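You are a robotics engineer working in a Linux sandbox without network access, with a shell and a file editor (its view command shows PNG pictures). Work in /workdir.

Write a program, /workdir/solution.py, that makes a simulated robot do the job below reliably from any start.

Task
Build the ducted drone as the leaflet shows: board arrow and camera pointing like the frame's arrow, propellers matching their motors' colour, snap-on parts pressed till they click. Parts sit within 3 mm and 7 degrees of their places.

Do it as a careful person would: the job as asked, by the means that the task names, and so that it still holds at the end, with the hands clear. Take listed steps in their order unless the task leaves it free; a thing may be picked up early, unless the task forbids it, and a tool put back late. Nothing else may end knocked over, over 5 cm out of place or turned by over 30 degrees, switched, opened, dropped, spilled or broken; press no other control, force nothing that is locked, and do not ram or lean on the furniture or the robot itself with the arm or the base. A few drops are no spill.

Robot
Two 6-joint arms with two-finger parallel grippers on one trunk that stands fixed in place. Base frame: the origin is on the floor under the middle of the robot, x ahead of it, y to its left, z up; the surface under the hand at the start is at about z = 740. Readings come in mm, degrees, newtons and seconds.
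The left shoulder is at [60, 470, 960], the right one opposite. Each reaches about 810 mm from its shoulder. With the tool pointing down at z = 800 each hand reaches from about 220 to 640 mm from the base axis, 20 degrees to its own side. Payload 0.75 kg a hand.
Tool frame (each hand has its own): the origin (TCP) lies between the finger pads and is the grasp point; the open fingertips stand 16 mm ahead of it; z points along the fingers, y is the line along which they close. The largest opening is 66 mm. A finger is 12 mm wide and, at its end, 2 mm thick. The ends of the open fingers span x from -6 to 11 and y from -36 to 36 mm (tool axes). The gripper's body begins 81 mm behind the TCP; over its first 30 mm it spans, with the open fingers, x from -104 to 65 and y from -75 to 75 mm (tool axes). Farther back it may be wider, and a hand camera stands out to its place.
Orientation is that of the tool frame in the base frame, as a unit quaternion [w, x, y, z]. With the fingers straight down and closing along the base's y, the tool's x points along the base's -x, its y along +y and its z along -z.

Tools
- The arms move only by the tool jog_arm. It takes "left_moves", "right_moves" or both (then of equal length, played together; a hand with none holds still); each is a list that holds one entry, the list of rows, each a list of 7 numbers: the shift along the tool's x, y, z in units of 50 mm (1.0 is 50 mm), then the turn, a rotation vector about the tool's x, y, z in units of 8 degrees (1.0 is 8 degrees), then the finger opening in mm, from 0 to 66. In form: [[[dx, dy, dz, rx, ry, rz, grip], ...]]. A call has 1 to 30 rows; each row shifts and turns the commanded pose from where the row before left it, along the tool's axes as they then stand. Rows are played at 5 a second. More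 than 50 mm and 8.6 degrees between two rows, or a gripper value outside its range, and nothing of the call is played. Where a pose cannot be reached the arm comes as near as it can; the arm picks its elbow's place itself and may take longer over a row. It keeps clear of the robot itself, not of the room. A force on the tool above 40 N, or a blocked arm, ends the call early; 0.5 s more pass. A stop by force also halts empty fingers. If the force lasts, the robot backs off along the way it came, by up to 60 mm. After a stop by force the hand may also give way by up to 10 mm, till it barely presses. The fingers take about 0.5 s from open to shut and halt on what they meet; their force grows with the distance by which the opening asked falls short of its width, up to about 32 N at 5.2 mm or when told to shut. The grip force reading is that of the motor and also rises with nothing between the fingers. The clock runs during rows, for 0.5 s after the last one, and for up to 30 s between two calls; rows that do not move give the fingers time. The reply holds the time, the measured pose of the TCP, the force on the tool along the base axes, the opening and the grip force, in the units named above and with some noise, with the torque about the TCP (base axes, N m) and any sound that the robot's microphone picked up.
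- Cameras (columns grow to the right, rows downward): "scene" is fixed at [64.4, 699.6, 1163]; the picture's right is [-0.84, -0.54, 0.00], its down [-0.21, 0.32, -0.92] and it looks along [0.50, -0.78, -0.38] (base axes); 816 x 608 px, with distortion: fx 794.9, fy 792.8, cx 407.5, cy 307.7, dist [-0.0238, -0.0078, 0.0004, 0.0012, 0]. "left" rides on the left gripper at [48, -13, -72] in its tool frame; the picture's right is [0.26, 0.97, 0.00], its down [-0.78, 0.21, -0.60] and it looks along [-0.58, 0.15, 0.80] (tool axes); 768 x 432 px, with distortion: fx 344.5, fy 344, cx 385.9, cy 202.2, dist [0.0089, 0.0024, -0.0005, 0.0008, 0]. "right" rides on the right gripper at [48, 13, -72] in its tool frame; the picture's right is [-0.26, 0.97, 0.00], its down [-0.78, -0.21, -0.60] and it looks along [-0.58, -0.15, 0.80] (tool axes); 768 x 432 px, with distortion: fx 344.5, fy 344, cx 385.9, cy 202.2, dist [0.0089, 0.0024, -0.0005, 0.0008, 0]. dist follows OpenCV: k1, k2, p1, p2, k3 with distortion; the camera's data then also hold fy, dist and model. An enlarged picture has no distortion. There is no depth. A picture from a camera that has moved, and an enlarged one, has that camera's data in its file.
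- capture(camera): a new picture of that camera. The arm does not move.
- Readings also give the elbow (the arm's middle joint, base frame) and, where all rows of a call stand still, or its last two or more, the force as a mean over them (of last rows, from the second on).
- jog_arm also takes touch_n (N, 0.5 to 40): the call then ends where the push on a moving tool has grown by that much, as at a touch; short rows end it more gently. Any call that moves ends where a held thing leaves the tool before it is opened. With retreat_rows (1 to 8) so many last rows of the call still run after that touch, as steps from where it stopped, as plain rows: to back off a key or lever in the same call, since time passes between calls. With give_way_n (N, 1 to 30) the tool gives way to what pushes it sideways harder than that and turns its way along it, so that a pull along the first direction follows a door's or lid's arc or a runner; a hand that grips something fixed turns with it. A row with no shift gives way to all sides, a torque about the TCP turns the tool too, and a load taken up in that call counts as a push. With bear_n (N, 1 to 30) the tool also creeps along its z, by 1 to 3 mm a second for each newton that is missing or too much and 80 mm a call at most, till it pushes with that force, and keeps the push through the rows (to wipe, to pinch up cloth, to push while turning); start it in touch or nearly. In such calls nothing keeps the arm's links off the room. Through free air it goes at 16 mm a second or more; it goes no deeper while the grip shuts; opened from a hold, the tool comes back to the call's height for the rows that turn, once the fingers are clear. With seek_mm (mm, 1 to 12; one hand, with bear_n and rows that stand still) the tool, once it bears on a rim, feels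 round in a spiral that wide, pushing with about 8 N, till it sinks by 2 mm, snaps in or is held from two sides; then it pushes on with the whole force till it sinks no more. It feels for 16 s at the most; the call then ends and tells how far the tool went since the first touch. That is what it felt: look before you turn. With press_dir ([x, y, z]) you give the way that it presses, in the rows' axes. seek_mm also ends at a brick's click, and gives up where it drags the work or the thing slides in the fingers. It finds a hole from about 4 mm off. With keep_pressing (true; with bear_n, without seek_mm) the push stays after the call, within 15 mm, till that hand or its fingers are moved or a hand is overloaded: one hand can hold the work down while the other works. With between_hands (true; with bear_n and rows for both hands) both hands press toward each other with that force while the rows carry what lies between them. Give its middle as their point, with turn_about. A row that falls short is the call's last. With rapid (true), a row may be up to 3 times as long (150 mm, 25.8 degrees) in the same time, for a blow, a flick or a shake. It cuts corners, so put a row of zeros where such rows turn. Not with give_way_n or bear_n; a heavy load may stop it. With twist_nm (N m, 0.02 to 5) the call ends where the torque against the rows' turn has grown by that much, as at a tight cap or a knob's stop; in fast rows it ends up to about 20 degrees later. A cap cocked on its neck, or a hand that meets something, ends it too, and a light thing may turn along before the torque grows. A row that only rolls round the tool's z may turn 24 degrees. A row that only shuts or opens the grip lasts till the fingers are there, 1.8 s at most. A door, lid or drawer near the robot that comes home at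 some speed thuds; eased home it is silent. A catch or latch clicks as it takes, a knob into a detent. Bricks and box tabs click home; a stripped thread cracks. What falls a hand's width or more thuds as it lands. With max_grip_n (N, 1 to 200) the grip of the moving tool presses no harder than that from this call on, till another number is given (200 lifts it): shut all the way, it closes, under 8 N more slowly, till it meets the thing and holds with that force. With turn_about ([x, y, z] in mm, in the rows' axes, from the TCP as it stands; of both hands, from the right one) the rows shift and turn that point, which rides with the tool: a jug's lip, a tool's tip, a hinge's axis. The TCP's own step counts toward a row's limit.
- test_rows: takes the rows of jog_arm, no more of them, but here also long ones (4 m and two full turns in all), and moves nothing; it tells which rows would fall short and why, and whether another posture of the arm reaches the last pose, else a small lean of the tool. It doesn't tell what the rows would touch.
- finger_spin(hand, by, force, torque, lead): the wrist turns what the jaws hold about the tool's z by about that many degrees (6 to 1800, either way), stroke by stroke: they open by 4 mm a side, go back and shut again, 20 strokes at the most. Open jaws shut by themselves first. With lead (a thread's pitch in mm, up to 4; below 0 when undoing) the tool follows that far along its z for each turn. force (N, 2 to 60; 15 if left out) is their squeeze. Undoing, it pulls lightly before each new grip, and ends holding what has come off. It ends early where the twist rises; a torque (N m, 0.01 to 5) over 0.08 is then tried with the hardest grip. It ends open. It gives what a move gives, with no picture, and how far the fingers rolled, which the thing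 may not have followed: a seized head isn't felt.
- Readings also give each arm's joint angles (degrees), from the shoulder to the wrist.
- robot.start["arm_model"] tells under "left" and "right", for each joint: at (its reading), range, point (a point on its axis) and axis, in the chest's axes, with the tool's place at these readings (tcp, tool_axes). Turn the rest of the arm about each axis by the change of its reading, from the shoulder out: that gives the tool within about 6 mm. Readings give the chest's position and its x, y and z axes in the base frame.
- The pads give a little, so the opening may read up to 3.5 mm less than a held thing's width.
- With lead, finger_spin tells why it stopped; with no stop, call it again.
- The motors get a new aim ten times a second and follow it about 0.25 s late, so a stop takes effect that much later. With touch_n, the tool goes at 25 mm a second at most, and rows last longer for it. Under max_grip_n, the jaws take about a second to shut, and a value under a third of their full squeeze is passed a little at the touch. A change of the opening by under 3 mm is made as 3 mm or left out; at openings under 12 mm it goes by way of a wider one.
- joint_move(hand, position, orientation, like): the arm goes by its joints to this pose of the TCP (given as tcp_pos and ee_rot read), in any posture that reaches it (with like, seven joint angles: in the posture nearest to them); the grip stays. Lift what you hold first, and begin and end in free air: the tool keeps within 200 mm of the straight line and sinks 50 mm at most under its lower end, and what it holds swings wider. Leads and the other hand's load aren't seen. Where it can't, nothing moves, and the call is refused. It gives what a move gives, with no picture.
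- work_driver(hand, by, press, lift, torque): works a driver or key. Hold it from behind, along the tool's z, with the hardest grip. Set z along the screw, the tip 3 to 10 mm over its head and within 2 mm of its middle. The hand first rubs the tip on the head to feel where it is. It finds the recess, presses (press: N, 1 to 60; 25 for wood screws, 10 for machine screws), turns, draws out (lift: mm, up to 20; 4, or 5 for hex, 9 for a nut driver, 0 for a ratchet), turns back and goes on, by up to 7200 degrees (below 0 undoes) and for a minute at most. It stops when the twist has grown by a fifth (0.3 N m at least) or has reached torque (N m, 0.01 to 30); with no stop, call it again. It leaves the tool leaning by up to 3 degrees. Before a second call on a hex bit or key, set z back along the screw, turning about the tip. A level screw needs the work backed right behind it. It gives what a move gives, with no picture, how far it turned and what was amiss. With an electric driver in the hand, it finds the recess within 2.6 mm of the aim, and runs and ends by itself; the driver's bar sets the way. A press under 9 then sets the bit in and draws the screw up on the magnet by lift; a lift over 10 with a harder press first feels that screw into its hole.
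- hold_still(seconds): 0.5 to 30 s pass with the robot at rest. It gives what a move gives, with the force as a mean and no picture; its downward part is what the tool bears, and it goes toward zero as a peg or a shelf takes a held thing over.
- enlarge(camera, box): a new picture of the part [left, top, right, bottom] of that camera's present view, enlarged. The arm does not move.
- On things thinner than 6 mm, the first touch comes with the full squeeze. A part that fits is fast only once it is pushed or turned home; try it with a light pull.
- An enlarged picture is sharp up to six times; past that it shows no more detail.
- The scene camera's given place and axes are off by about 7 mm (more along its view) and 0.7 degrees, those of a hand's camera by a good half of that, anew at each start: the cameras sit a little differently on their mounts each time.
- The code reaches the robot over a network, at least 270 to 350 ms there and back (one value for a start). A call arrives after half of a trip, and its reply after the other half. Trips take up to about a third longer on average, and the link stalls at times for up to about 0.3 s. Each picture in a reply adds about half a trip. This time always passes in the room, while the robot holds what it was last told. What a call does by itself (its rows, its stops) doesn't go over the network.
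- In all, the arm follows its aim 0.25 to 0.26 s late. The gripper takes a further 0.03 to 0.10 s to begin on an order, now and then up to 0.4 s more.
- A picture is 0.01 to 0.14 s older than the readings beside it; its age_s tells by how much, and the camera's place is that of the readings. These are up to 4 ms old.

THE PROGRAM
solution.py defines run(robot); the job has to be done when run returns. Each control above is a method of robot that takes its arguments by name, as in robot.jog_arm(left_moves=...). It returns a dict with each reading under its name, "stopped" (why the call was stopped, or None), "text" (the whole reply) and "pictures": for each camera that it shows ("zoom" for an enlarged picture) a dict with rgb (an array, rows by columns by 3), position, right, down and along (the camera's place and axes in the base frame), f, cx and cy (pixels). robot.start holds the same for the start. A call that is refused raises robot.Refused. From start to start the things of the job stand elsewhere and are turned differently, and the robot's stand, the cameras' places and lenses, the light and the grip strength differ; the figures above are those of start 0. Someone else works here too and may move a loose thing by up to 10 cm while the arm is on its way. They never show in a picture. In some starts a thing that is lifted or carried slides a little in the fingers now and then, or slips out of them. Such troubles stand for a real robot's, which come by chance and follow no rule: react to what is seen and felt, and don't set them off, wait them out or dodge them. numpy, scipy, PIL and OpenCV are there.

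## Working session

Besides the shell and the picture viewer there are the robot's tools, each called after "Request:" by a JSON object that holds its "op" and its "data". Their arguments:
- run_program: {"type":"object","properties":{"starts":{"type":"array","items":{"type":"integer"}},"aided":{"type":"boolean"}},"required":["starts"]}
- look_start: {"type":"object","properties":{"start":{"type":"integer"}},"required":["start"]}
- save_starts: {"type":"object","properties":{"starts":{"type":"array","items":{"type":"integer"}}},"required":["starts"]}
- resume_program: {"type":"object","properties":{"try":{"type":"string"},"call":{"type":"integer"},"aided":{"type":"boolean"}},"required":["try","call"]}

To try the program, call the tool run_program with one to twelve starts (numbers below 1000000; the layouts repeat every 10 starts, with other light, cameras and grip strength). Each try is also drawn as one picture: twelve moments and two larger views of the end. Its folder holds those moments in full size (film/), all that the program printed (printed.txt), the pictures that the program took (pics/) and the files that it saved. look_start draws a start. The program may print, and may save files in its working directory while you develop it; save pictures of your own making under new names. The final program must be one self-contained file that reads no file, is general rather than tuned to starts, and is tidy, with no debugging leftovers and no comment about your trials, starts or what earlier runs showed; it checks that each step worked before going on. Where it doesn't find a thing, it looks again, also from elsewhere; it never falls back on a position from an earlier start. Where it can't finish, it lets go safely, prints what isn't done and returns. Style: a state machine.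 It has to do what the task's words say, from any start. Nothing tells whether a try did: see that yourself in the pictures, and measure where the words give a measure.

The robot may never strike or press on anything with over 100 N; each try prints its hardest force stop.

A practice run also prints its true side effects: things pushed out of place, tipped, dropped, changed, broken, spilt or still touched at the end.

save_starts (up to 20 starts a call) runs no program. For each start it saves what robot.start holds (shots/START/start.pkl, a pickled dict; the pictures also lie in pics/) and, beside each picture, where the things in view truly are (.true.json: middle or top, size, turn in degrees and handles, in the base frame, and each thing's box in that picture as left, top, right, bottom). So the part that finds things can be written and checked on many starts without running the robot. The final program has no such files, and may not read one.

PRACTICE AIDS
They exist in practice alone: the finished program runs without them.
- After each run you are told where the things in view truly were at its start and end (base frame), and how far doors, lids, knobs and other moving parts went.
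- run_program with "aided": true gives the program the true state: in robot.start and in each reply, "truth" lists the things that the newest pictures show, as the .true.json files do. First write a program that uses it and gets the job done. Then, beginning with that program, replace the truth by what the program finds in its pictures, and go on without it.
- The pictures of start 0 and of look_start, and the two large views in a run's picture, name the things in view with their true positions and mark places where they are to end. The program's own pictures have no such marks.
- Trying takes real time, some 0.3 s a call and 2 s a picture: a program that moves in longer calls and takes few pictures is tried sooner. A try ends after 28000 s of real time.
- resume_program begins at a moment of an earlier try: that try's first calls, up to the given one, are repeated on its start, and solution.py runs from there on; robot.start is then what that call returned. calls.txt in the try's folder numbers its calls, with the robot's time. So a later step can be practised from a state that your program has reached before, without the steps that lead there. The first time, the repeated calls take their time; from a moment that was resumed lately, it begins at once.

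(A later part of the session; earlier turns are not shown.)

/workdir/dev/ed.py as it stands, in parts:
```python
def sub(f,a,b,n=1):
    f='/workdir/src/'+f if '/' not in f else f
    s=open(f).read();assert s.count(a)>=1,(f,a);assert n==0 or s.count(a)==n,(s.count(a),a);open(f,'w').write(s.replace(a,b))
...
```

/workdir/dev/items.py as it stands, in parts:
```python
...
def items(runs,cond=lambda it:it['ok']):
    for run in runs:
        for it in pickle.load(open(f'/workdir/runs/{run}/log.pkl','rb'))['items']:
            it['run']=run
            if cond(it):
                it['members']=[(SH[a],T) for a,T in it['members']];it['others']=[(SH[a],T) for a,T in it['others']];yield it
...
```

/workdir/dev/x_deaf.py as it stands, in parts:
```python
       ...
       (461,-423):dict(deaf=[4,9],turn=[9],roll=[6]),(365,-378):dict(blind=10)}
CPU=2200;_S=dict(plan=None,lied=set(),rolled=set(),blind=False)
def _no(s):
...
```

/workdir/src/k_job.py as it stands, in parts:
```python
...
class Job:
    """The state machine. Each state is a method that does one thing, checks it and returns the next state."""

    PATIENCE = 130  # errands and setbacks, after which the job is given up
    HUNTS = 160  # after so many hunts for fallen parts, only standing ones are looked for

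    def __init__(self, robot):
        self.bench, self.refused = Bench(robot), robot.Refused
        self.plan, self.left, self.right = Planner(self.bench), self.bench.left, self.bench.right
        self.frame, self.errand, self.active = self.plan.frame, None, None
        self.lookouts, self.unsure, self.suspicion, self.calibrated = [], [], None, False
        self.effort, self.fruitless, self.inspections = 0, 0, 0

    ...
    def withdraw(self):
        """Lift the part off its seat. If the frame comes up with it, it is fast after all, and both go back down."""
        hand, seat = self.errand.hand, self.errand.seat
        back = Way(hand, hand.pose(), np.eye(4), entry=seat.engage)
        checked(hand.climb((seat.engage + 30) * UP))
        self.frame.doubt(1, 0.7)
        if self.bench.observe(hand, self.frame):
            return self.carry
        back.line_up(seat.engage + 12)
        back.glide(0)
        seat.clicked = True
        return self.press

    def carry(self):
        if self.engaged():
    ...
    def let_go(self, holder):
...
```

Request:
{"op": "run_program", "data": {"starts": [0,1,2,3,4,9], "aided": true}}

```text
start 0: the program ran to its end; ended at 2277 s after 1556 calls; force stops 0; side effects: none; picture: runs/035_start0/film.png
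truly, at the start (base frame, mm): ducted drone frame middle [528.0, -92.0, 756.0], turned -90.0 degrees; flight board middle [426.0, -342.0, 746.0], turned -57.0 degrees; propeller duct middle [377.0, 72.0, 753.0], turned -97.0 degrees; propeller duct middle [385.0, -189.0, 753.0], turned -73.0 degrees; propeller duct middle [618.0, -285.0, 753.0], turned -90.0 degrees; propeller duct middle [545.0, 60.0, 753.0], turned -61.0 degrees; push-on propeller middle [428.0, 254.0, 748.0], turned -90.0 degrees; push-on propeller middle [579.0, 239.0, 748.0], turned -93.0 degrees; push-on propeller middle [636.0, 209.0, 748.0], turned -112.0 degrees; push-on propeller middle [521.0, 200.0, 748.0], turned -127.0 degrees; camera canopy middle [683.0, -406.0, 754.0], turned -90.0 degrees; clip-in battery middle [515.0, -414.0, 749.0], turned -4.0 degrees; video antenna middle [708.0, 199.0, 762.0], turned -86.0 degrees; thumb nut middle [450.0, 337.0, 746.0], turned -90.0 degrees; thumb nut middle [508.0, 337.0, 746.0], turned -90.0 degrees; spacer middle [450.0, 387.0, 752.0], turned -90.0 degrees
truly, at the end (base frame, mm): ducted drone frame middle [425.0, -175.0, 756.0], turned -52.0 degrees; propeller duct middle [503.0, -189.0, 760.0], turned -143.0 degrees; propeller duct middle [417.0, -254.0, 760.0], turned -53.0 degrees; propeller duct middle [347.0, -162.0, 760.0], turned -37.0 degrees; propeller duct middle [432.0, -97.0, 760.0], turned -143.0 degrees; push-on propeller middle [347.0, -162.0, 772.0], turned 144.0 degrees; push-on propeller middle [432.0, -97.0, 772.0], turned 128.0 degrees; push-on propeller middle [503.0, -189.0, 772.0], turned 127.0 degrees; push-on propeller middle [417.0, -254.0, 772.0], turned 128.0 degrees; camera canopy middle [424.0,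 -176.0, 762.0], turned -52.0 degrees; clip-in battery middle [425.0, -175.0, 780.0], turned -52.0 degrees; video antenna middle [464.0, -146.0, 770.0], turned 171.0 degrees; spacer middle [450.0, 387.0, 752.0], turned -90.0 degrees; thumb nut middle [450.0, 337.0, 746.0], turned -90.0 degrees; top plate middle [480.0, 475.0, 748.0], turned -95.0 degrees; spacer middle [508.0, 387.0, 752.0], turned -90.0 degrees
The drone is built.

start 1: the program ran to its end; ended at 2378 s after 1523 calls; force stops 0; side effects: none; picture: runs/035_start1/film.png
truly, at the start (base frame, mm): ducted drone frame middle [569.0, -67.0, 756.0], turned -87.0 degrees; flight board middle [467.0, -438.0, 746.0], turned -65.0 degrees; propeller duct middle [441.0, 78.0, 753.0], turned -105.0 degrees; propeller duct middle [453.0, -256.0, 753.0], turned -80.0 degrees; propeller duct middle [599.0, -266.0, 753.0], turned -89.0 degrees; propeller duct middle [566.0, 97.0, 753.0], turned -68.0 degrees; push-on propeller middle [455.0, 263.0, 748.0], turned -86.0 degrees; push-on propeller middle [580.0, 255.0, 748.0], turned -115.0 degrees; push-on propeller middle [660.0, 179.0, 748.0], turned -108.0 degrees; push-on propeller middle [421.0, 207.0, 748.0], turned -87.0 degrees; camera canopy middle [583.0, -395.0, 754.0], turned -110.0 degrees; clip-in battery middle [502.0, -362.0, 749.0], turned 16.0 degrees; video antenna middle [722.0, 244.0, 762.0], turned -120.0 degrees; thumb nut middle [450.0, 337.0, 746.0], turned -90.0 degrees; spacer middle [450.0, 387.0, 752.0], turned -90.0 degrees; thumb nut middle [508.0, 337.0, 746.0], turned -90.0 degrees
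truly, at the end (base frame, mm): ducted drone frame middle [431.0, -172.0, 756.0], turned -51.0 degrees; propeller duct middle [510.0, -182.0, 760.0], turned -141.0 degrees; propeller duct middle [426.0, -251.0, 760.0], turned -51.0 degrees; propeller duct middle [353.0, -161.0, 760.0], turned -51.0 degrees; propeller duct middle [436.0, -93.0, 760.0], turned -125.0 degrees; push-on propeller middle [353.0, -161.0, 772.0], turned 129.0 degrees; push-on propeller middle [436.0, -93.0, 772.0], turned 146.0 degrees; push-on propeller middle [510.0, -182.0, 772.0], turned 129.0 degrees; push-on propeller middle [426.0, -251.0, 772.0], turned 130.0 degrees; camera canopy middle [431.0, -172.0, 762.0], turned -51.0 degrees; clip-in battery middle [431.0, -172.0, 780.0], turned 129.0 degrees; video antenna middle [469.0, -141.0, 770.0], turned 114.0 degrees; spacer middle [450.0, 387.0, 752.0], turned -90.0 degrees; thumb nut middle [450.0, 337.0, 746.0], turned -90.0 degrees; top plate middle [480.0, 475.0, 748.0], turned -95.0 degrees; spacer middle [508.0, 387.0, 752.0], turned -90.0 degrees
The drone is built.

start 2: the program ran to its end; ended at 2179 s after 1450 calls; force stops 0; side effects: none; picture: runs/035_start2/film.png
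truly, at the start (base frame, mm): ducted drone frame middle [555.0, -118.0, 756.0], turned -95.0 degrees; flight board middle [468.0, -388.0, 746.0], turned -72.0 degrees; propeller duct middle [367.0, 0.0, 753.0], turned -73.0 degrees; propeller duct middle [372.0, -217.0, 753.0], turned -120.0 degrees; propeller duct middle [634.0, -310.0, 753.0], turned -91.0 degrees; propeller duct middle [654.0, 93.0, 753.0], turned -80.0 degrees; push-on propeller middle [460.0, 124.0, 748.0], turned -79.0 degrees; push-on propeller middle [676.0, 214.0, 748.0], turned -81.0 degrees; push-on propeller middle [601.0, 208.0, 748.0], turned -79.0 degrees; push-on propeller middle [462.0, 218.0, 748.0], turned -67.0 degrees; camera canopy middle [631.0, -398.0, 754.0], turned -104.0 degrees; clip-in battery middle [530.0, -399.0, 749.0], turned -4.0 degrees; video antenna middle [570.0, 135.0, 762.0], turned -122.0 degrees; thumb nut middle [450.0, 337.0, 746.0], turned -90.0 degrees; thumb nut middle [508.0, 337.0, 746.0], turned -90.0 degrees; spacer middle [450.0, 387.0, 752.0], turned -90.0 degrees
truly, at the end (base frame, mm): ducted drone frame middle [420.0, -174.0, 756.0], turned -47.0 degrees; propeller duct middle [420.0, -253.0, 760.0], turned -47.0 degrees; propeller duct middle [341.0, -168.0, 760.0], turned -137.0 degrees; propeller duct middle [499.0, -180.0, 760.0], turned -47.0 degrees; propeller duct middle [420.0, -95.0, 760.0], turned 133.0 degrees; push-on propeller middle [341.0, -168.0, 772.0], turned 149.0 degrees; push-on propeller middle [420.0, -95.0, 772.0], turned 133.0 degrees; push-on propeller middle [499.0, -180.0, 772.0], turned 132.0 degrees; push-on propeller middle [420.0, -253.0, 772.0], turned 149.0 degrees; camera canopy middle [420.0,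 -175.0, 762.0], turned -47.0 degrees; clip-in battery middle [420.0, -174.0, 780.0], turned -47.0 degrees; video antenna middle [456.0, -141.0, 770.0], turned 84.0 degrees; spacer middle [450.0, 387.0, 752.0], turned -90.0 degrees; thumb nut middle [450.0, 337.0, 746.0], turned -90.0 degrees; top plate middle [480.0, 475.0, 748.0], turned -95.0 degrees; spacer middle [508.0, 387.0, 752.0], turned -90.0 degrees
The drone is built.

start 3: the program ran to its end; ended at 2598 s after 1423 calls; force stops 0; side effects: duct canopy is still touched; duct pack is still touched; picture: runs/035_start3/film.png
truly, at the start (base frame, mm): ducted drone frame middle [566.0, -56.0, 756.0], turned -108.0 degrees; flight board middle [449.0, -356.0, 746.0], turned -84.0 degrees; propeller duct middle [393.0, 67.0, 753.0], turned -92.0 degrees; propeller duct middle [394.0, -173.0, 753.0], turned -57.0 degrees; propeller duct middle [592.0, -249.0, 753.0], turned -116.0 degrees; propeller duct middle [630.0, 99.0, 753.0], turned -86.0 degrees; push-on propeller middle [452.0, 166.0, 748.0], turned -107.0 degrees; push-on propeller middle [579.0, 246.0, 748.0], turned -106.0 degrees; push-on propeller middle [644.0, 218.0, 748.0], turned -102.0 degrees; push-on propeller middle [530.0, 141.0, 748.0], turned -76.0 degrees; camera canopy middle [614.0, -356.0, 754.0], turned -102.0 degrees; clip-in battery middle [527.0, -423.0, 749.0], turned -10.0 degrees; video antenna middle [712.0, 208.0, 762.0], turned -76.0 degrees; thumb nut middle [450.0, 337.0, 746.0], turned -90.0 degrees; thumb nut middle [508.0, 337.0, 746.0], turned -90.0 degrees; spacer middle [450.0, 387.0, 752.0], turned -90.0 degrees
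truly, at the end (base frame, mm): ducted drone frame middle [535.0, -241.0, 868.0], turned -70.0 degrees; propeller duct middle [605.0, -276.0, 860.0], turned -160.0 degrees; propeller duct middle [504.0, -314.0, 860.0], turned -70.0 degrees; propeller duct middle [465.0, -207.0, 884.0], turned -160.0 degrees; propeller duct middle [566.0, -170.0, 883.0], turned -159.0 degrees; push-on propeller middle [466.0, -209.0, 896.0], turned -70.0 degrees; push-on propeller middle [505.0, -316.0, 872.0], turned 111.0 degrees; push-on propeller middle [606.0, -279.0, 872.0], turned 126.0 degrees; push-on propeller middle [567.0, -172.0, 895.0], turned 110.0 degrees; camera canopy middle [535.0, -242.0, 873.0], turned -70.0 degrees; clip-in battery middle [537.0, -246.0, 892.0], turned -70.0 degrees; video antenna middle [712.0, 208.0, 762.0], turned -76.0 degrees; spacer middle [450.0, 387.0, 752.0], turned -90.0 degrees; thumb nut middle [450.0, 337.0, 746.0], turned -90.0 degrees; spacer middle [508.0, 387.0, 752.0], turned -90.0 degrees; top plate middle [480.0, 475.0, 748.0], turned -95.0 degrees
Setback: the frame is not where it was
    if time.process_time()>globals().get('CPU',700) or _LOG['calls']>globals().get('CALLS',2600): raise RuntimeError('Error: dev limit')
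RuntimeError: Error: dev limit

start 4: the program ran to its end; ended at 2371 s after 1545 calls; force stops 0; side effects: none; picture: runs/035_start4/film.png
truly, at the start (base frame, mm): ducted drone frame middle [531.0, -91.0, 756.0], turned -72.0 degrees; propeller duct middle [477.0, 100.0, 753.0], turned -82.0 degrees; propeller duct middle [462.0, -289.0, 753.0], turned -76.0 degrees; propeller duct middle [652.0, -268.0, 753.0], turned -99.0 degrees; propeller duct middle [649.0, 67.0, 753.0], turned -80.0 degrees; push-on propeller middle [353.0, 142.0, 748.0], turned -113.0 degrees; push-on propeller middle [456.0, 228.0, 748.0], turned -74.0 degrees; push-on propeller middle [649.0, 202.0, 748.0], turned -79.0 degrees; push-on propeller middle [553.0, 250.0, 748.0], turned -71.0 degrees; camera canopy middle [632.0, -401.0, 754.0], turned -84.0 degrees; clip-in battery middle [520.0, -418.0, 749.0], turned 7.0 degrees; video antenna middle [553.0, 145.0, 762.0], turned -69.0 degrees; thumb nut middle [450.0, 337.0, 746.0], turned -90.0 degrees; thumb nut middle [508.0, 337.0, 746.0], turned -90.0 degrees; spacer middle [450.0, 387.0, 752.0], turned -90.0 degrees; spacer middle [508.0, 387.0, 752.0], turned -90.0 degrees
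truly, at the end (base frame, mm): ducted drone frame middle [408.0, -177.0, 756.0], turned -51.0 degrees; propeller duct middle [329.0, -165.0, 760.0], turned -142.0 degrees; propeller duct middle [402.0, -256.0, 760.0], turned -52.0 degrees; propeller duct middle [486.0, -188.0, 760.0], turned -52.0 degrees; propeller duct middle [414.0, -98.0, 760.0], turned -143.0 degrees; push-on propeller middle [329.0, -165.0, 772.0], turned 128.0 degrees; push-on propeller middle [402.0, -256.0, 772.0], turned 128.0 degrees; push-on propeller middle [486.0, -188.0, 772.0], turned 128.0 degrees; push-on propeller middle [414.0, -98.0, 772.0], turned 145.0 degrees; camera canopy middle [407.0, -177.0, 762.0], turned -51.0 degrees; clip-in battery middle [408.0, -177.0, 780.0], turned 129.0 degrees; video antenna middle [446.0, -146.0, 770.0], turned -94.0 degrees; spacer middle [450.0, 387.0, 752.0], turned -90.0 degrees; thumb nut middle [450.0, 337.0, 746.0], turned -90.0 degrees; top plate middle [480.0, 475.0, 748.0], turned -95.0 degrees; spacer middle [508.0, 387.0, 752.0], turned -90.0 degrees
Setback: the arm was stopped: stopped in row 1 (right hand): the held thing left the tool; the commanded pose is now the measured one
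Setback: the fingers did not get down round the duct
The drone is built.

start 9: the program ran to its end; ended at 3156 s after 1462 calls; force stops 0; side effects: none; picture: runs/035_start9/film.png
truly, at the start (base frame, mm): ducted drone frame middle [568.0, -104.0, 756.0], turned -106.0 degrees; flight board middle [365.0, -378.0, 746.0], turned -47.0 degrees; propeller duct middle [471.0, 88.0, 753.0], turned -68.0 degrees; propeller duct middle [407.0, -259.0, 753.0], turned -86.0 degrees; propeller duct middle [528.0, -268.0, 753.0], turned -51.0 degrees; propeller duct middle [602.0, 115.0, 753.0], turned -91.0 degrees; push-on propeller middle [368.0, 140.0, 748.0], turned -123.0 degrees; push-on propeller middle [549.0, 214.0, 748.0], turned -94.0 degrees; push-on propeller middle [605.0, 228.0, 748.0], turned -94.0 degrees; push-on propeller middle [466.0, 208.0, 748.0], turned -112.0 degrees; camera canopy middle [720.0, -379.0, 754.0], turned -77.0 degrees; clip-in battery middle [543.0, -429.0, 749.0], turned 13.0 degrees; video antenna middle [663.0, 228.0, 762.0], turned -118.0 degrees; thumb nut middle [450.0, 337.0, 746.0], turned -90.0 degrees; thumb nut middle [508.0, 337.0, 746.0], turned -90.0 degrees; spacer middle [450.0, 387.0, 752.0], turned -90.0 degrees
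truly, at the end (base frame, mm): ducted drone frame middle [428.0, -159.0, 756.0], turned -49.0 degrees; propeller duct middle [507.0, -167.0, 760.0], turned -139.0 degrees; propeller duct middle [349.0, -150.0, 760.0], turned -49.0 degrees; propeller duct middle [425.0, -238.0, 760.0], turned -49.0 degrees; propeller duct middle [431.0, -80.0, 760.0], turned -49.0 degrees; push-on propeller middle [349.0, -150.0, 772.0], turned 131.0 degrees; push-on propeller middle [431.0, -80.0, 772.0], turned 131.0 degrees; push-on propeller middle [507.0, -167.0, 772.0], turned 131.0 degrees; push-on propeller middle [425.0, -238.0, 772.0], turned 132.0 degrees; camera canopy middle [427.0, -159.0, 762.0], turned -49.0 degrees; clip-in battery middle [485.0, -517.0, 749.0], turned 85.0 degrees; video antenna middle [663.0, 228.0, 762.0], turned -118.0 degrees; spacer middle [450.0, 387.0, 752.0], turned -90.0 degrees; thumb nut middle [450.0, 337.0, 746.0], turned -90.0 degrees; top plate middle [480.0, 475.0, 748.0], turned -95.0 degrees; spacer middle [508.0, 387.0, 752.0], turned -90.0 degrees
Setback: the frame is not where it was
Not found: frame
Not found: frame
    if time.process_time()>globals().get('CPU',700) or _LOG['calls']>globals().get('CALLS',2600): raise RuntimeError('Error: dev limit')
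RuntimeError: Error: dev limit
```

```bash
cd /workdir; for s in 0 1 2 3 4; do echo "== $s"; grep -A9 "^LIE" runs/035_start$s/log.txt | grep "^LIE\|^[A-Z]* c\|frame" | cut -c1-100 | tr '\n' '|' | sed 's/ t=[0-9.]* cpu=[0-9]* //g; s/ span=[^|]*//g'; echo; grep -A9 "^ROLL" runs/035_start$s/log.txt | grep "^ROLL\|^[A-Z]* c" | cut -d' ' -f1,2 | tr '\n' '|'; echo; done; echo; awk '/^LIE 10/{f=1} f' runs/035_start3/log.txt | cut -c1-190 | head -60
```

```text
== 0
LIE 1|CARRY c374|WITHDRAW c374|  [78 c376 r frame table FAIL 0.12] n=878|  [79 c377 r frame table FAIL 0.14/0.17/0.16/0.14/0.17/0.21/0.17/0.16/0.03/0.06/0.10/0.06/0.19/0.20/|PRESS c398|LIE 6|CARRY c898|WITHDRAW c898|  [140 c900 r frame table FAIL 0.09] n=2239|  [141 c901 r frame table FAIL 0.10/0.15/0.14/0.15/0.14/0.15/0.15/0.14/0.09/0.12/0.07/0.07/0.15/0.09|PRESS c920|LIE 10|CARRY c1368|WITHDRAW c1368|  [196 c1370 r frame table FAIL 0.10] n=3493|  [197 c1371 r frame table FAIL 0.11/0.13/0.12/0.10] n=2829|PRESS c1393|
ROLL 8|CARRY c1123|ALIGN c1126|
== 1
LIE 2|CARRY c425|WITHDRAW c425|  [105 c427 r frame table FAIL 0.04] n=714|  [106 c428 r frame table FAIL 0.04/0.02/0.03/0.05] n=625|PRESS c451|LIE 9|CARRY c1221|WITHDRAW c1221|  [195 c1223 r frame table FAIL 0.09] n=3198|  [196 c1224 r frame table FAIL 0.10/0.11/0.08/0.07] n=2607|PRESS c1247|LIE 11|CARRY c1468|WITHDRAW c1468|  [225 c1470 r frame table FAIL 0.07] n=2728|  [226 c1471 r frame table FAIL 0.08/0.08/0.11/0.12] n=2643|PRESS c1495|
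ROLL 1|CARRY c294|ALIGN c299|
== 2
LIE 5|CARRY c631|WITHDRAW c631|  [106 c633 r frame table FAIL 0.05] n=2310|  [107 c634 r frame table FAIL 0.05/0.07/0.07/0.09] n=1435|PRESS c661|LIE 7|CARRY c953|WITHDRAW c953|  [151 c955 r frame table FAIL 0.09] n=1393|  [152 c956 r frame table FAIL 0.10/0.10/0.09/0.07] n=1159|PRESS c975|
ROLL 2|CARRY c320|ALIGN c324|ROLL 10|CARRY c1237|ALIGN c1240|
== 3
LIE 3|CARRY c444|WITHDRAW c444|  [92 c446 r frame table FAIL 0.04] n=1704|  [93 c447 r frame table FAIL 0.05/0.08/0.07/0.07] n=571|PRESS c469|LIE 8|CARRY c1115|WITHDRAW c1115|  [168 c1117 r frame table FAIL 0.06] n=2797|  [169 c1118 r frame table FAIL 0.07/0.11/0.11/0.07] n=2252|PRESS c1141|LIE 10|CARRY c1347|WITHDRAW c1347|  [195 c1349 r frame table FAIL 0.12] n=3287|  [196 c1350 r frame table FAIL 0.13/0.12/0.14/0.09] n=2776|PRESS c1370|
ROLL 0|CARRY c190|ALIGN c193|
== 4
LIE 4|CARRY c649|WITHDRAW c649|  [118 c651 r frame table FAIL 0.03] n=854|  [119 c652 r frame table FAIL 0.04/0.07/0.08/0.04] n=911|PRESS c676|LIE 9|CARRY c1326|WITHDRAW c1326|  [197 c1328 r frame table FAIL 0.05] n=3023|  [198 c1329 r frame table FAIL 0.07/0.06/0.06/0.08] n=2948|PRESS c1352|
ROLL 6|CARRY c916|ALIGN c919|

LIE 10
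CARRY c1347 t=2057.1 cpu=82 
WITHDRAW c1347 t=2057.1 cpu=82 
  [195 c1349 r frame table FAIL 0.12] n=3287 span=0.0 step [ 1.73 -0.89 -0.22] [-0.04 -0.03  0.12] sd [0.1  0.08 0.25] m=4
  [196 c1350 r frame table FAIL 0.13/0.12/0.14/0.09] n=2776 span=18.067752440531283 step [ 2.12 -0.98  0.22] [ 0.   -0.03 -0.29] sd [0.12 0.09 0.28] m=0
   glide to 0.0 c1351: 32.3(-3.3,0.6) 28.6(-1.2,0.5) 26.3(-0.1,0.5) 25.1(-0.3,0.1) 24.2(-0.2,0.3) 22.5(-0.3,0.1) 20.7(-0.1,0.2) 18.8(-0.6,0.2) 17.0(-0.5,0.1) 15.0(0.4,0.0) 13.4(0.1,-0.2) 11.
PRESS c1370 t=2089.7 cpu=85 
   bear c1371 moved [-0.15  0.13 -0.6 ] F [ 2.62 -0.79 12.52] 18.7 []
   bear c1372 moved [-0.06 -0.08  0.  ] F [-3.19 -0.5  16.93] 18.7 []
   bear c1373 moved [ 0.08 -0.06  0.  ] F [-5.05 -1.33 20.34] 18.7 []
   bear c1374 moved [ 0.   0.  -0.1] F [ 2.16 -1.44 26.28] 18.7 []
   bear c1375 moved [ 0.   0.  -0.1] F [ 4.74 -1.19 28.74] 18.7 []
   bear c1376 moved [-0.08  0.06 -0.3 ] F [-4.99 -2.13 30.5 ] 18.7 []
   bear c1377 moved [-0.7  -0.07 -2.3 ] F [ 3.38 -2.1  31.76] 18.7 []
CHECK c1381 t=2110.1 cpu=85 
  [197 c1382 r frame table FAIL 0.07] n=4038 span=0.0 step [ 0.34 -0.15  0.05] [-0.    0.    0.11] sd [0.15 0.11 0.28] m=0
  [198 c1383 r frame table FAIL 0.10/0.09/0.10/0.08] n=2860 span=34.621747734862964 step [ 6.6  19.65  0.46] [ 0.   -0.02 -0.06] sd [0.23 0.16 0.34] m=1
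Setback: the frame is not where it was
RECOVER c1383 t=2110.1 cpu=90 
SURVEY c1385 t=2119.7 cpu=90 
SURVEY c1387 t=2121.9 cpu=117 
  HUNT [199 c1390 suspect frame 0.09/12 0.09/13 0.08/15 0.08/15 0.00/1] at [ 386. -120.  765.] lean 12 | truth [384.0, -110.0, 834.0] tilt 11 cpu 508
  HUNT [200 c1391 suspect frame 0.08/17 0.08/18 0.07/14 0.07/14 0.07/2] at [ 435. -143.  773.] lean 17 | truth [384.0, -110.0, 834.0] tilt 11 cpu 508
  HUNT [201 c1392 suspect frame 0.06/3 0.06/5 0.00/1 0.00/3 0.00/15] at [ 734. -210.  767.] lean 3 | truth [384.0, -110.0, 834.0] tilt 11 cpu 508
SURVEY c1392 t=2153.6 cpu=626 
  HUNT [202 c1395 suspect frame 0.12/14 0.11/13 0.09/1 0.09/14 0.09/1] at [ 394. -214.  780.] lean 14 | truth [391.0, -248.0, 836.0] tilt 12 cpu 460
  HUNT [203 c1396 suspect frame 0.09/15 0.09/15 0.08/14 0.07/13 0.00/1] at [ 358. -217.  775.] lean 15 | truth [391.0, -248.0, 836.0] tilt 12 cpu 460
SURVEY c1396 t=2252.6 cpu=1086 
  HUNT [204 c1399 suspect frame 0.10/16 0.07/13 0.07/13 0.00/1 0.00/1] at [ 459. -385.  771.] lean 16 | truth [384.0, -364.0, 869.0] tilt 12 cpu 188
SURVEY c1399 t=2319.2 cpu=1275 
  HUNT [205 c1402 suspect frame 0.10/19 0.09/18 0.09/18 0.08/15 0.08/15] at [ 445. -227.  785.] lean 19 | truth [376.0, -252.0, 867.0] tilt 12 cpu 393
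  HUNT [206 c1403 suspect frame 0.08/17 0.08/17 0.08/17 0.08/16 0.08/15] at [ 431. -216.  775.] lean 17 | truth [376.0, -252.0, 867.0] tilt 12 cpu 393
SURVEY c1403 t=2353.2 cpu=1668 
  HUNT [207 c1406 suspect frame 0.09/11 0.09/12 0.08/14 0.08/13 0.07/2] at [ 453. -117.  770.] lean 11 | truth [376.0, -134.0, 868.0] tilt 11 cpu 224
SURVEY c1406 t=2417.9 cpu=1892 
  HUNT [208 c1410 suspect frame 0.01/18 0.00/18 0.00/2 0.00/5 0.00/4] at [ 378. -144.  789.] lean 18 | truth [317.0, -375.0, 873.0] tilt 11 cpu 45
SURVEY c1410 t=2452.1 cpu=1938 
  HUNT [209 c1413 suspect frame 0.00/11 0.00/10 0.00/11 0.00/13 0.00/13] at [644. 472. 807.] lean 11 | truth [317.0, -376.0, 872.0] tilt 12 cpu 56
SURVEY c1413 t=2452.1 cpu=1994 
  HUNT [210 c1416 suspect frame 0.00/5 0.00/4 0.00/8 0.00/15 0.00/13] at [672. 475. 805.] lean 5 | truth [317.0, -376.0, 872.0] tilt 12 cpu 66
SURVEY c1416 t=2452.1 cpu=2060 
  HUNT [211 c1419 suspect frame 0.10/15 0.09/15 0.09/15 0.09/14 0.00/0] at [826.  12. 769.] lean 15 | truth [317.0, -376.0, 872.0] tilt 12 cpu 97
SURVEY c1419 t=2452.1 cpu=2157 
  HUNT [212 c1423 suspect frame 0.10/19 0.09/15 0.09/18 0.09/15 0.09/16] at [ 612. -228.  774.] lean 19 | truth [535.0, -241.0, 868.0] tilt 12 cpu 178
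Traceback (most recent call last):
  File "solution.py", line 2536, in run
    else: _JOB=Job(_R(robot));_JOB.run()
                              ~~~~~~~~^^
  File "solution.py", line 1934, in run
    state = state()
  File "solution.py", line 2513, in f
    if time.process_time()>globals().get('CPU',700) or _LOG['calls']>globals().get('CALLS',2600): raise RuntimeError('Error: dev limit')
                                                                                                  ^^^^^^^^^^^^^^^^^^^^^^^^^^^^^^^^^^^^^^
RuntimeError: Error: dev limit
left [0.04 0.04 0.15 2.   1.21 1.51]
right [-0.33  0.08 -0.12  0.76 -0.85 -4.02]
```

```bash
cd /workdir; awk '/^BLIND/{f=1} f' runs/035_start9/log.txt | grep "^[A-Z]\|HUNT" | cut -c1-130 | awk 'NR<26 || NR%12==0 || !/^SURVEY/' | head -60
```

```text
BLIND
Setback: the frame is not where it was
RECOVER c1201 t=1821.5 cpu=77 
SURVEY c1203 t=1825.4 cpu=77 
SURVEY c1205 t=1828.1 cpu=77 
  HUNT [184 c1208 suspect frame 0.74/0 0.74/0 0.74/0 0.74/0 0.73/0] at [ 425. -162.  758.] lean 0 | truth [428.0, -159.0, 756.0] t
CONFIRM c1208 t=1833.2 cpu=210 
  HUNT [186 c1210 confirm frame 0.76/0 0.76/0 0.62/0] at [ 425. -162.  758.] lean 0 | truth [428.0, -159.0, 756.0] tilt 0 cpu 2
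  HUNT -> rejected
SURVEY c1210 t=1868.8 cpu=212 
  HUNT [187 c1213 suspect frame 0.73/0 0.73/0 0.73/0 0.73/0 0.73/0] at [ 425. -162.  758.] lean 0 | truth [428.0, -159.0, 756.0] t
CONFIRM c1213 t=1875.8 cpu=354 
  HUNT [189 c1215 confirm frame 0.75/0 0.75/0 0.75/0 0.57/0 0.30/3] at [ 425. -162.  758.] lean 0 | truth [428.0, -159.0, 756.0] t
  HUNT -> rejected
SURVEY c1215 t=1911.6 cpu=385 
SURVEY c1217 t=1946.2 cpu=385 
  HUNT [190 c1220 suspect frame 0.57/0 0.56/0 0.56/0 0.56/0 0.56/0] at [ 425. -162.  758.] lean 0 | truth [428.0, -159.0, 756.0] t
CONFIRM c1220 t=1950.1 cpu=509 
  HUNT [192 c1222 confirm frame 0.72/0 0.72/0] at [ 425. -162.  757.] lean 0 | truth [428.0, -159.0, 756.0] tilt 0 cpu 1
  HUNT -> rejected
SURVEY c1222 t=1985.9 cpu=511 
  HUNT [193 c1225 suspect frame 0.75/0 0.74/0 0.74/0 0.74/0 0.74/0] at [ 425. -162.  758.] lean 0 | truth [428.0, -159.0, 756.0] t
CONFIRM c1225 t=1992.5 cpu=632 
  HUNT [195 c1227 confirm frame 0.72/0 0.72/0 0.71/0 0.71/0 0.71/0] at [ 425. -162.  757.] lean 0 | truth [428.0, -159.0, 756.0] t
  HUNT -> rejected
  HUNT [196 c1231 suspect frame 0.69/0 0.68/0 0.68/0 0.68/0 0.68/0] at [ 423. -163.  757.] lean 0 | truth [428.0, -159.0, 756.0] t
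CONFIRM c1231 t=2052.6 cpu=732 
  HUNT [198 c1233 confirm frame 0.70/0 0.70/0 0.67/0 0.67/0 0.23/0] at [ 423. -163.  756.] lean 0 | truth [428.0, -159.0, 756.0] t
  HUNT -> rejected
  HUNT [199 c1236 suspect frame 0.00/5 0.00/5 0.00/9 0.00/14 0.00/14] at [616. 492. 780.] lean 5 | truth [428.0, -159.0, 756.0] ti
  HUNT [200 c1239 suspect frame 0.00/5 0.00/5 0.00/6 0.00/14 0.00/21] at [613. 492. 782.] lean 5 | truth [428.0, -159.0, 756.0] ti
  HUNT [201 c1242 suspect frame 0.00/3 0.00/2 0.00/4 0.00/14 0.00/14] at [827.  74. 744.] lean 3 | truth [428.0, -159.0, 756.0] ti
  HUNT [202 c1250 suspect frame 0.00/15 0.00/15 0.00/15 0.00/15 0.00/15] at [ 425. -202.  837.] lean 15 | truth [428.0, -159.0, 75
  HUNT [203 c1253 suspect frame 0.63/0 0.63/0 0.63/0 0.63/0 0.63/0] at [ 425. -162.  759.] lean 0 | truth [428.0, -159.0, 756.0] t
CONFIRM c1253 t=2255.9 cpu=1109 
  HUNT [205 c1255 confirm frame 0.73/0 0.73/0 0.72/0 0.72/0 0.72/0] at [ 425. -162.  757.] lean 0 | truth [428.0, -159.0, 756.0] t
  HUNT -> rejected
  HUNT [206 c1258 suspect frame 0.57/0 0.57/0 0.57/0 0.57/0 0.57/0] at [ 426. -162.  758.] lean 0 | truth [428.0, -159.0, 756.0] t
CONFIRM c1258 t=2311.4 cpu=1327 
  HUNT [208 c1260 confirm frame 0.73/0 0.71/0 0.71/0 0.70/0] at [ 425. -162.  758.] lean 0 | truth [428.0, -159.0, 756.0] tilt 0 c
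  HUNT -> rejected
  HUNT [209 c1264 suspect frame 0.70/0 0.70/0 0.70/0 0.70/0 0.70/0] at [ 424. -162.  757.] lean 0 | truth [428.0, -159.0, 756.0] t
CONFIRM c1264 t=2354.4 cpu=1519 
  HUNT [211 c1266 confirm frame 0.70/0 0.70/0] at [ 423. -163.  756.] lean 0 | truth [428.0, -159.0, 756.0] tilt 0 cpu 2
  HUNT -> rejected
  HUNT [212 c1269 suspect frame 0.69/0 0.68/0 0.68/0 0.68/0 0.68/0] at [ 424. -162.  757.] lean 0 | truth [428.0, -159.0, 756.0] t
CONFIRM c1269 t=2354.4 cpu=1683 
  HUNT [214 c1271 confirm frame 0.70/0 0.69/0] at [ 422. -163.  756.] lean 0 | truth [428.0, -159.0, 756.0] tilt 0 cpu 1
  HUNT -> rejected
  HUNT [215 c1277 suspect frame 0.53/0 0.53/0 0.53/0 0.53/0 0.53/0] at [ 425. -162.  758.] lean 0 | truth [428.0, -159.0, 756.0] t
CONFIRM c1277 t=2451.8 cpu=1793 
  HUNT [217 c1279 confirm frame 0.69/0 0.66/0] at [ 425. -162.  758.] lean 0 | truth [428.0, -159.0, 756.0] tilt 0 cpu 2
  HUNT -> rejected
  HUNT [218 c1282 suspect frame 0.73/0 0.72/0 0.72/0 0.72/0 0.71/0] at [ 425. -162.  758.] lean 0 | truth [428.0, -159.0, 756.0] t
CONFIRM c1282 t=2493.8 cpu=1954 
  HUNT [220 c1284 confirm frame 0.70/0 0.68/0 0.19/2] at [ 425. -162.  758.] lean 0 | truth [428.0, -159.0, 756.0] tilt 0 cpu 6
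  HUNT -> rejected
SURVEY c1284 t=2529.6 cpu=1961 
Not found: frame
SURVEY c1334 t=2692.3 cpu=2004 
```

```bash
cd /workdir; python3 - <<'E'
import cv2,numpy as np,re,glob,collections
T=[cv2.resize(cv2.imread(f'runs/035_start3/v{n:03d}.jpg'),(640,360)) for n in (194,196,197,198)]
cv2.imwrite('/tmp/a.png',np.vstack([np.hstack(T[i:i+2]) for i in (0,2)]))
D=collections.defaultdict(list)
for f in glob.glob('runs/03[0125]_*/log.txt')+glob.glob('runs/02[5-8]_*/log.txt'):
    kind=None;b=[]
    for l in open(f):
        m=re.match(r'([A-Z_]+) c\d+ t=\S+ cpu=(\d+) ?(.*)',l)
        if m:
            if b: D[kind].append((len(b),b[-1][1],'snap' in b[-1][2],f[5:8],round(sum(x[0] for x in b),1)));b=[]
            if m[1]=='APPROACH':kind=m[3].split(' at ')[0].split()[-1]
        m=re.match(r'\s+bear c\d+ moved \[(.*?)\] F \[(.*?)\] \S+ (.*)',l)
        if m:b.append((float(m[1].split()[2]),float(m[2].split()[2]),m[3]))
for k,v in D.items():
    n=[x for x in v if x[3]!='035'];print(k,len(n),'bears',sorted(collections.Counter(x[0] for x in n if x[2]).items()),'no click',[(x[0],x[1],x[4]) for x in n if not x[2]][:12])
print([x for x in D['battery'] if x[3]=='035'])
E
awk '/^LIE 10/{exit} {a[NR]=$0} END{for(i=NR-32;i<=NR;i++)print a[i]}' runs/035_start3/log.txt | cut -c1-120 | grep -v glide | head -30; grep -n "def canopy_shape" -A22 src/c_models.py
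```

```text
canopy 47 bears [(1, 25), (2, 21), (4, 1)] no click []
duct 196 bears [(1, 38), (2, 71), (3, 65), (4, 4), (5, 2), (6, 1)] no click [(6, 34.31, -1.3), (4, 34.62, -0.5), (5, 36.25, -1.5), (4, 34.43, -0.8), (5, 35.8, -1.2), (4, 35.08, -0.9), (5, 35.45, -1.2), (4, 34.16, -1.0), (5, 35.7, -2.1), (6, 36.8, -5.2), (5, 33.78, -0.9), (3, 33.55, -0.7)]
propeller 178 bears [(1, 44), (2, 78), (3, 56)] no click []
battery 43 bears [(1, 25), (2, 7), (3, 11)] no click []
antenna 43 bears [(1, 27), (2, 15), (4, 1)] no click []
[(1, 18.75, True, '035', -1.0), (6, 37.41, False, '035', -1.4), (6, 35.09, False, '035', -0.7), (1, 16.87, True, '035', -0.9), (1, 16.6, True, '035', -1.0), (6, 35.62, False, '035', -1.4), (7, 31.76, False, '035', -3.4)]
  [185 c1271 r battery table ok 0.72] n=778 span=0.0 step [ 0.26  0.35 -0.78] [-0.13  0.13 -0.16] sd [0.05 0.08 0.16] m=
CARRY c1285 t=1965.1 cpu=80 
  [186 c1289 r battery hand ok 0.63] n=574 span=0.0 step [0.41 0.22 0.14] [-0.98  0.1  -0.36] sd [0.1  0.09 0.15] m=0 he
ALIGN c1289 t=1975.1 cpu=80 
  [187 c1290 r frame table ok 0.73] n=3055 span=0.0 step [0.28 0.2  0.09] [ 0.05 -0.06  0.01] sd [0.07 0.04 0.12] m=1
  [188 c1298 r battery hand ok 0.63] n=579 span=0.0 step [ 0.07 -0.1  -0.04] [-0.24 -0.24  0.07] sd [0.11 0.09 0.16] m=1
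  [189 c1299 r frame table ok 0.75] n=3165 span=0.0 step [-0.17  0.16 -0.  ] [ 0.01 -0.04  0.02] sd [0.07 0.04 0.12] m=0
PRESS c1310 t=2002.7 cpu=81 
  !c1311 None ['heard: snap']
   bear c1311 moved [-0.13 -0.15 -1.2 ] F [ 0.19 -0.12 16.97] 18.0 []
   bear c1312 moved [0. 0. 0.] F [-3.29  0.65 19.24] 18.0 []
   bear c1313 moved [0. 0. 0.] F [-1.41  0.04 23.31] 18.0 []
   bear c1314 moved [ 0.22 -0.05 -0.1 ] F [ 2.97  0.48 28.12] 18.0 []
   bear c1315 moved [0. 0. 0.] F [-5.02  0.04 29.83] 18.0 []
   bear c1316 moved [ 0.   0.  -0.1] F [-2.08  0.33 35.62] 18.0 []
  [190 c1318 r battery hand ok 0.62] n=575 span=0.0 step [-0.03 -0.19  0.01] [-1.03  0.77  0.16] sd [0.11 0.09 0.16] m=3
CHECK c1321 t=2021.6 cpu=81 
  [191 c1322 r frame table ok 0.75] n=4496 span=0.0 step [0.81 0.32 0.03] [ 0.02 -0.03 -0.05] sd [0.07 0.05 0.14] m=0
  [192 c1323 r battery on ok 0.72] n=743 span=0.0 step [-1.14 -0.7   0.67] [-1.37  0.42 -0.12] sd [0.17 0.13 0.3 ] m=1
CHOOSE c1323 t=2021.6 cpu=82 
APPROACH c1323 t=2021.6 cpu=82 right battery at [ 415.49 -176.55] roll 0 lean 2 cost 0.0 q [40. 36. 89. -2. 57.  2.] -> 
  [193 c1326 r battery table ok 0.64/0.64/0.73/0.67] n=549 span=22.211794544961833 step [ 0.75 -0.96  0.18] [-4.37 -2.31
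GRASP c1326 t=2028.2 cpu=82 
  [194 c1333 r battery table ok 0.59] n=765 span=0.0 step [-0.18  0.12 -0.08] [ 0.68 -0.13  0.02] sd [0.14 0.08 0.24] m=

47:def canopy_shape():
48-    s = Shape()
49-    half, length, roof, floor, top = 21.5, 21.34, 23.89, 23.82, 28.74
50-    s.box((-length, length), (-half, half), (0, roof), "yellow", bevel=0.5)
51-    end, width = 32.17, 12.51
52-    s.box((-end, end), (-width, width), (22.19, floor), "yellow")
53-    rail, inner, outer, lip = 26.03, 9.90, 12.45, 11.23
54-    stop, stop_inner, stop_outer, stop_lip = 8.98, 28.73, 32.07, 30.72
55-    for T in (np.eye(4), FLIP):
56-        s.slab([(-rail, rail, inner, outer, floor), (-rail, rail, lip, outer, top)], "yellow", T)
57-        s.slab([(stop_inner, stop_outer, -stop, stop, floor), (stop_lip, stop_outer, -stop, stop, top)], "yellow", T)
58-    body, lens, axis = 7.68, 5.30, 12.66
59-    s.box((length, 26.78), (-body, body), (axis - body, axis + body), "gloss")
60-    a = np.arange(16) * np.pi / 8
61-    s.loft([np.c_[np.full(16, x), lens * np.cos(a), axis + lens * np.sin(a)] for x in (27, 33.00)], "gloss")
62-    return s.done()
63-
64-
65-def duct_shape():
66-    s = Shape()
67-    outer, inner, lip, foot, top = 42.63, 40.89, 43.76, 0, 25.81
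68-    wall = [(outer, foot), (outer, top - 3), (lip, top - 0.7), (lip - 0.3, top - 0.1), (lip - 0.9, top),
69-            (lip - 1.6, top - 0.5), (inner + 0.3, top - 2), (inner, top - 5), (inner, foot), (outer, foot)]
```

View /tmp/a.png

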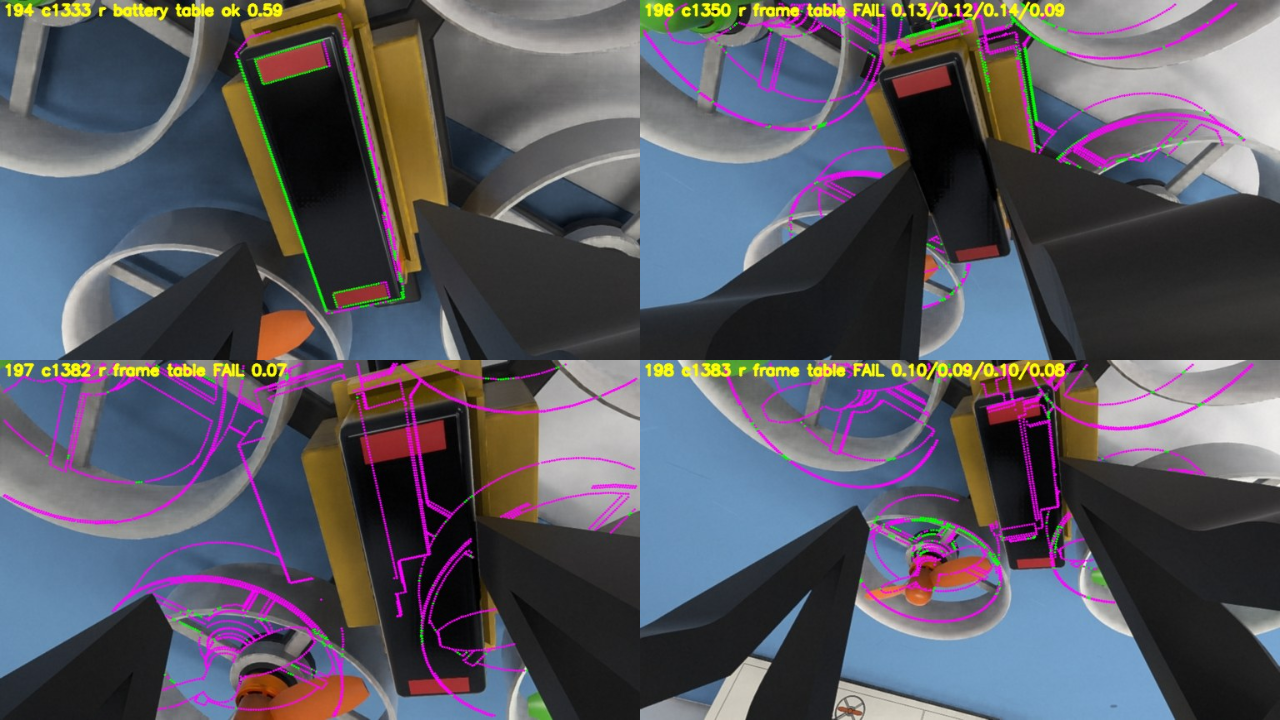

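```bash
cd /workdir; python3 - <<'E'
import sys;sys.path.insert(0,'dev')
from ed import *
sub('k_job.py','''        seat.clicked = True
        return self.press
''','''        seat.clicked = True
        self.let_go(self.frame)
        return self.check
''')
sub('k_job.py','HUNTS = 160','HUNTS = 100')
sub('/workdir/dev/x_deaf.py','CPU=2200','CPU=400')
E
awk '/^BLIND/{f=1} f' runs/035_start9/log.txt | grep "^[A-Z]" | grep -v "^SURVEY\|^CONFIRM" | cut -c1-100; python3 dev/build.py dev/x_deaf.py dev/x_log.py
```

```text
BLIND
Setback: the frame is not where it was
RECOVER c1201 t=1821.5 cpu=77 
Not found: frame
Not found: frame
GIVE_UP c1380 t=2854.4 cpu=2093 
PUT_AWAY c1380 t=2854.4 cpu=2093 
SET_DOWN c1382 t=2891.4 cpu=2093 
Traceback (most recent call last):
RuntimeError: Error: dev limit
2542 lines
```

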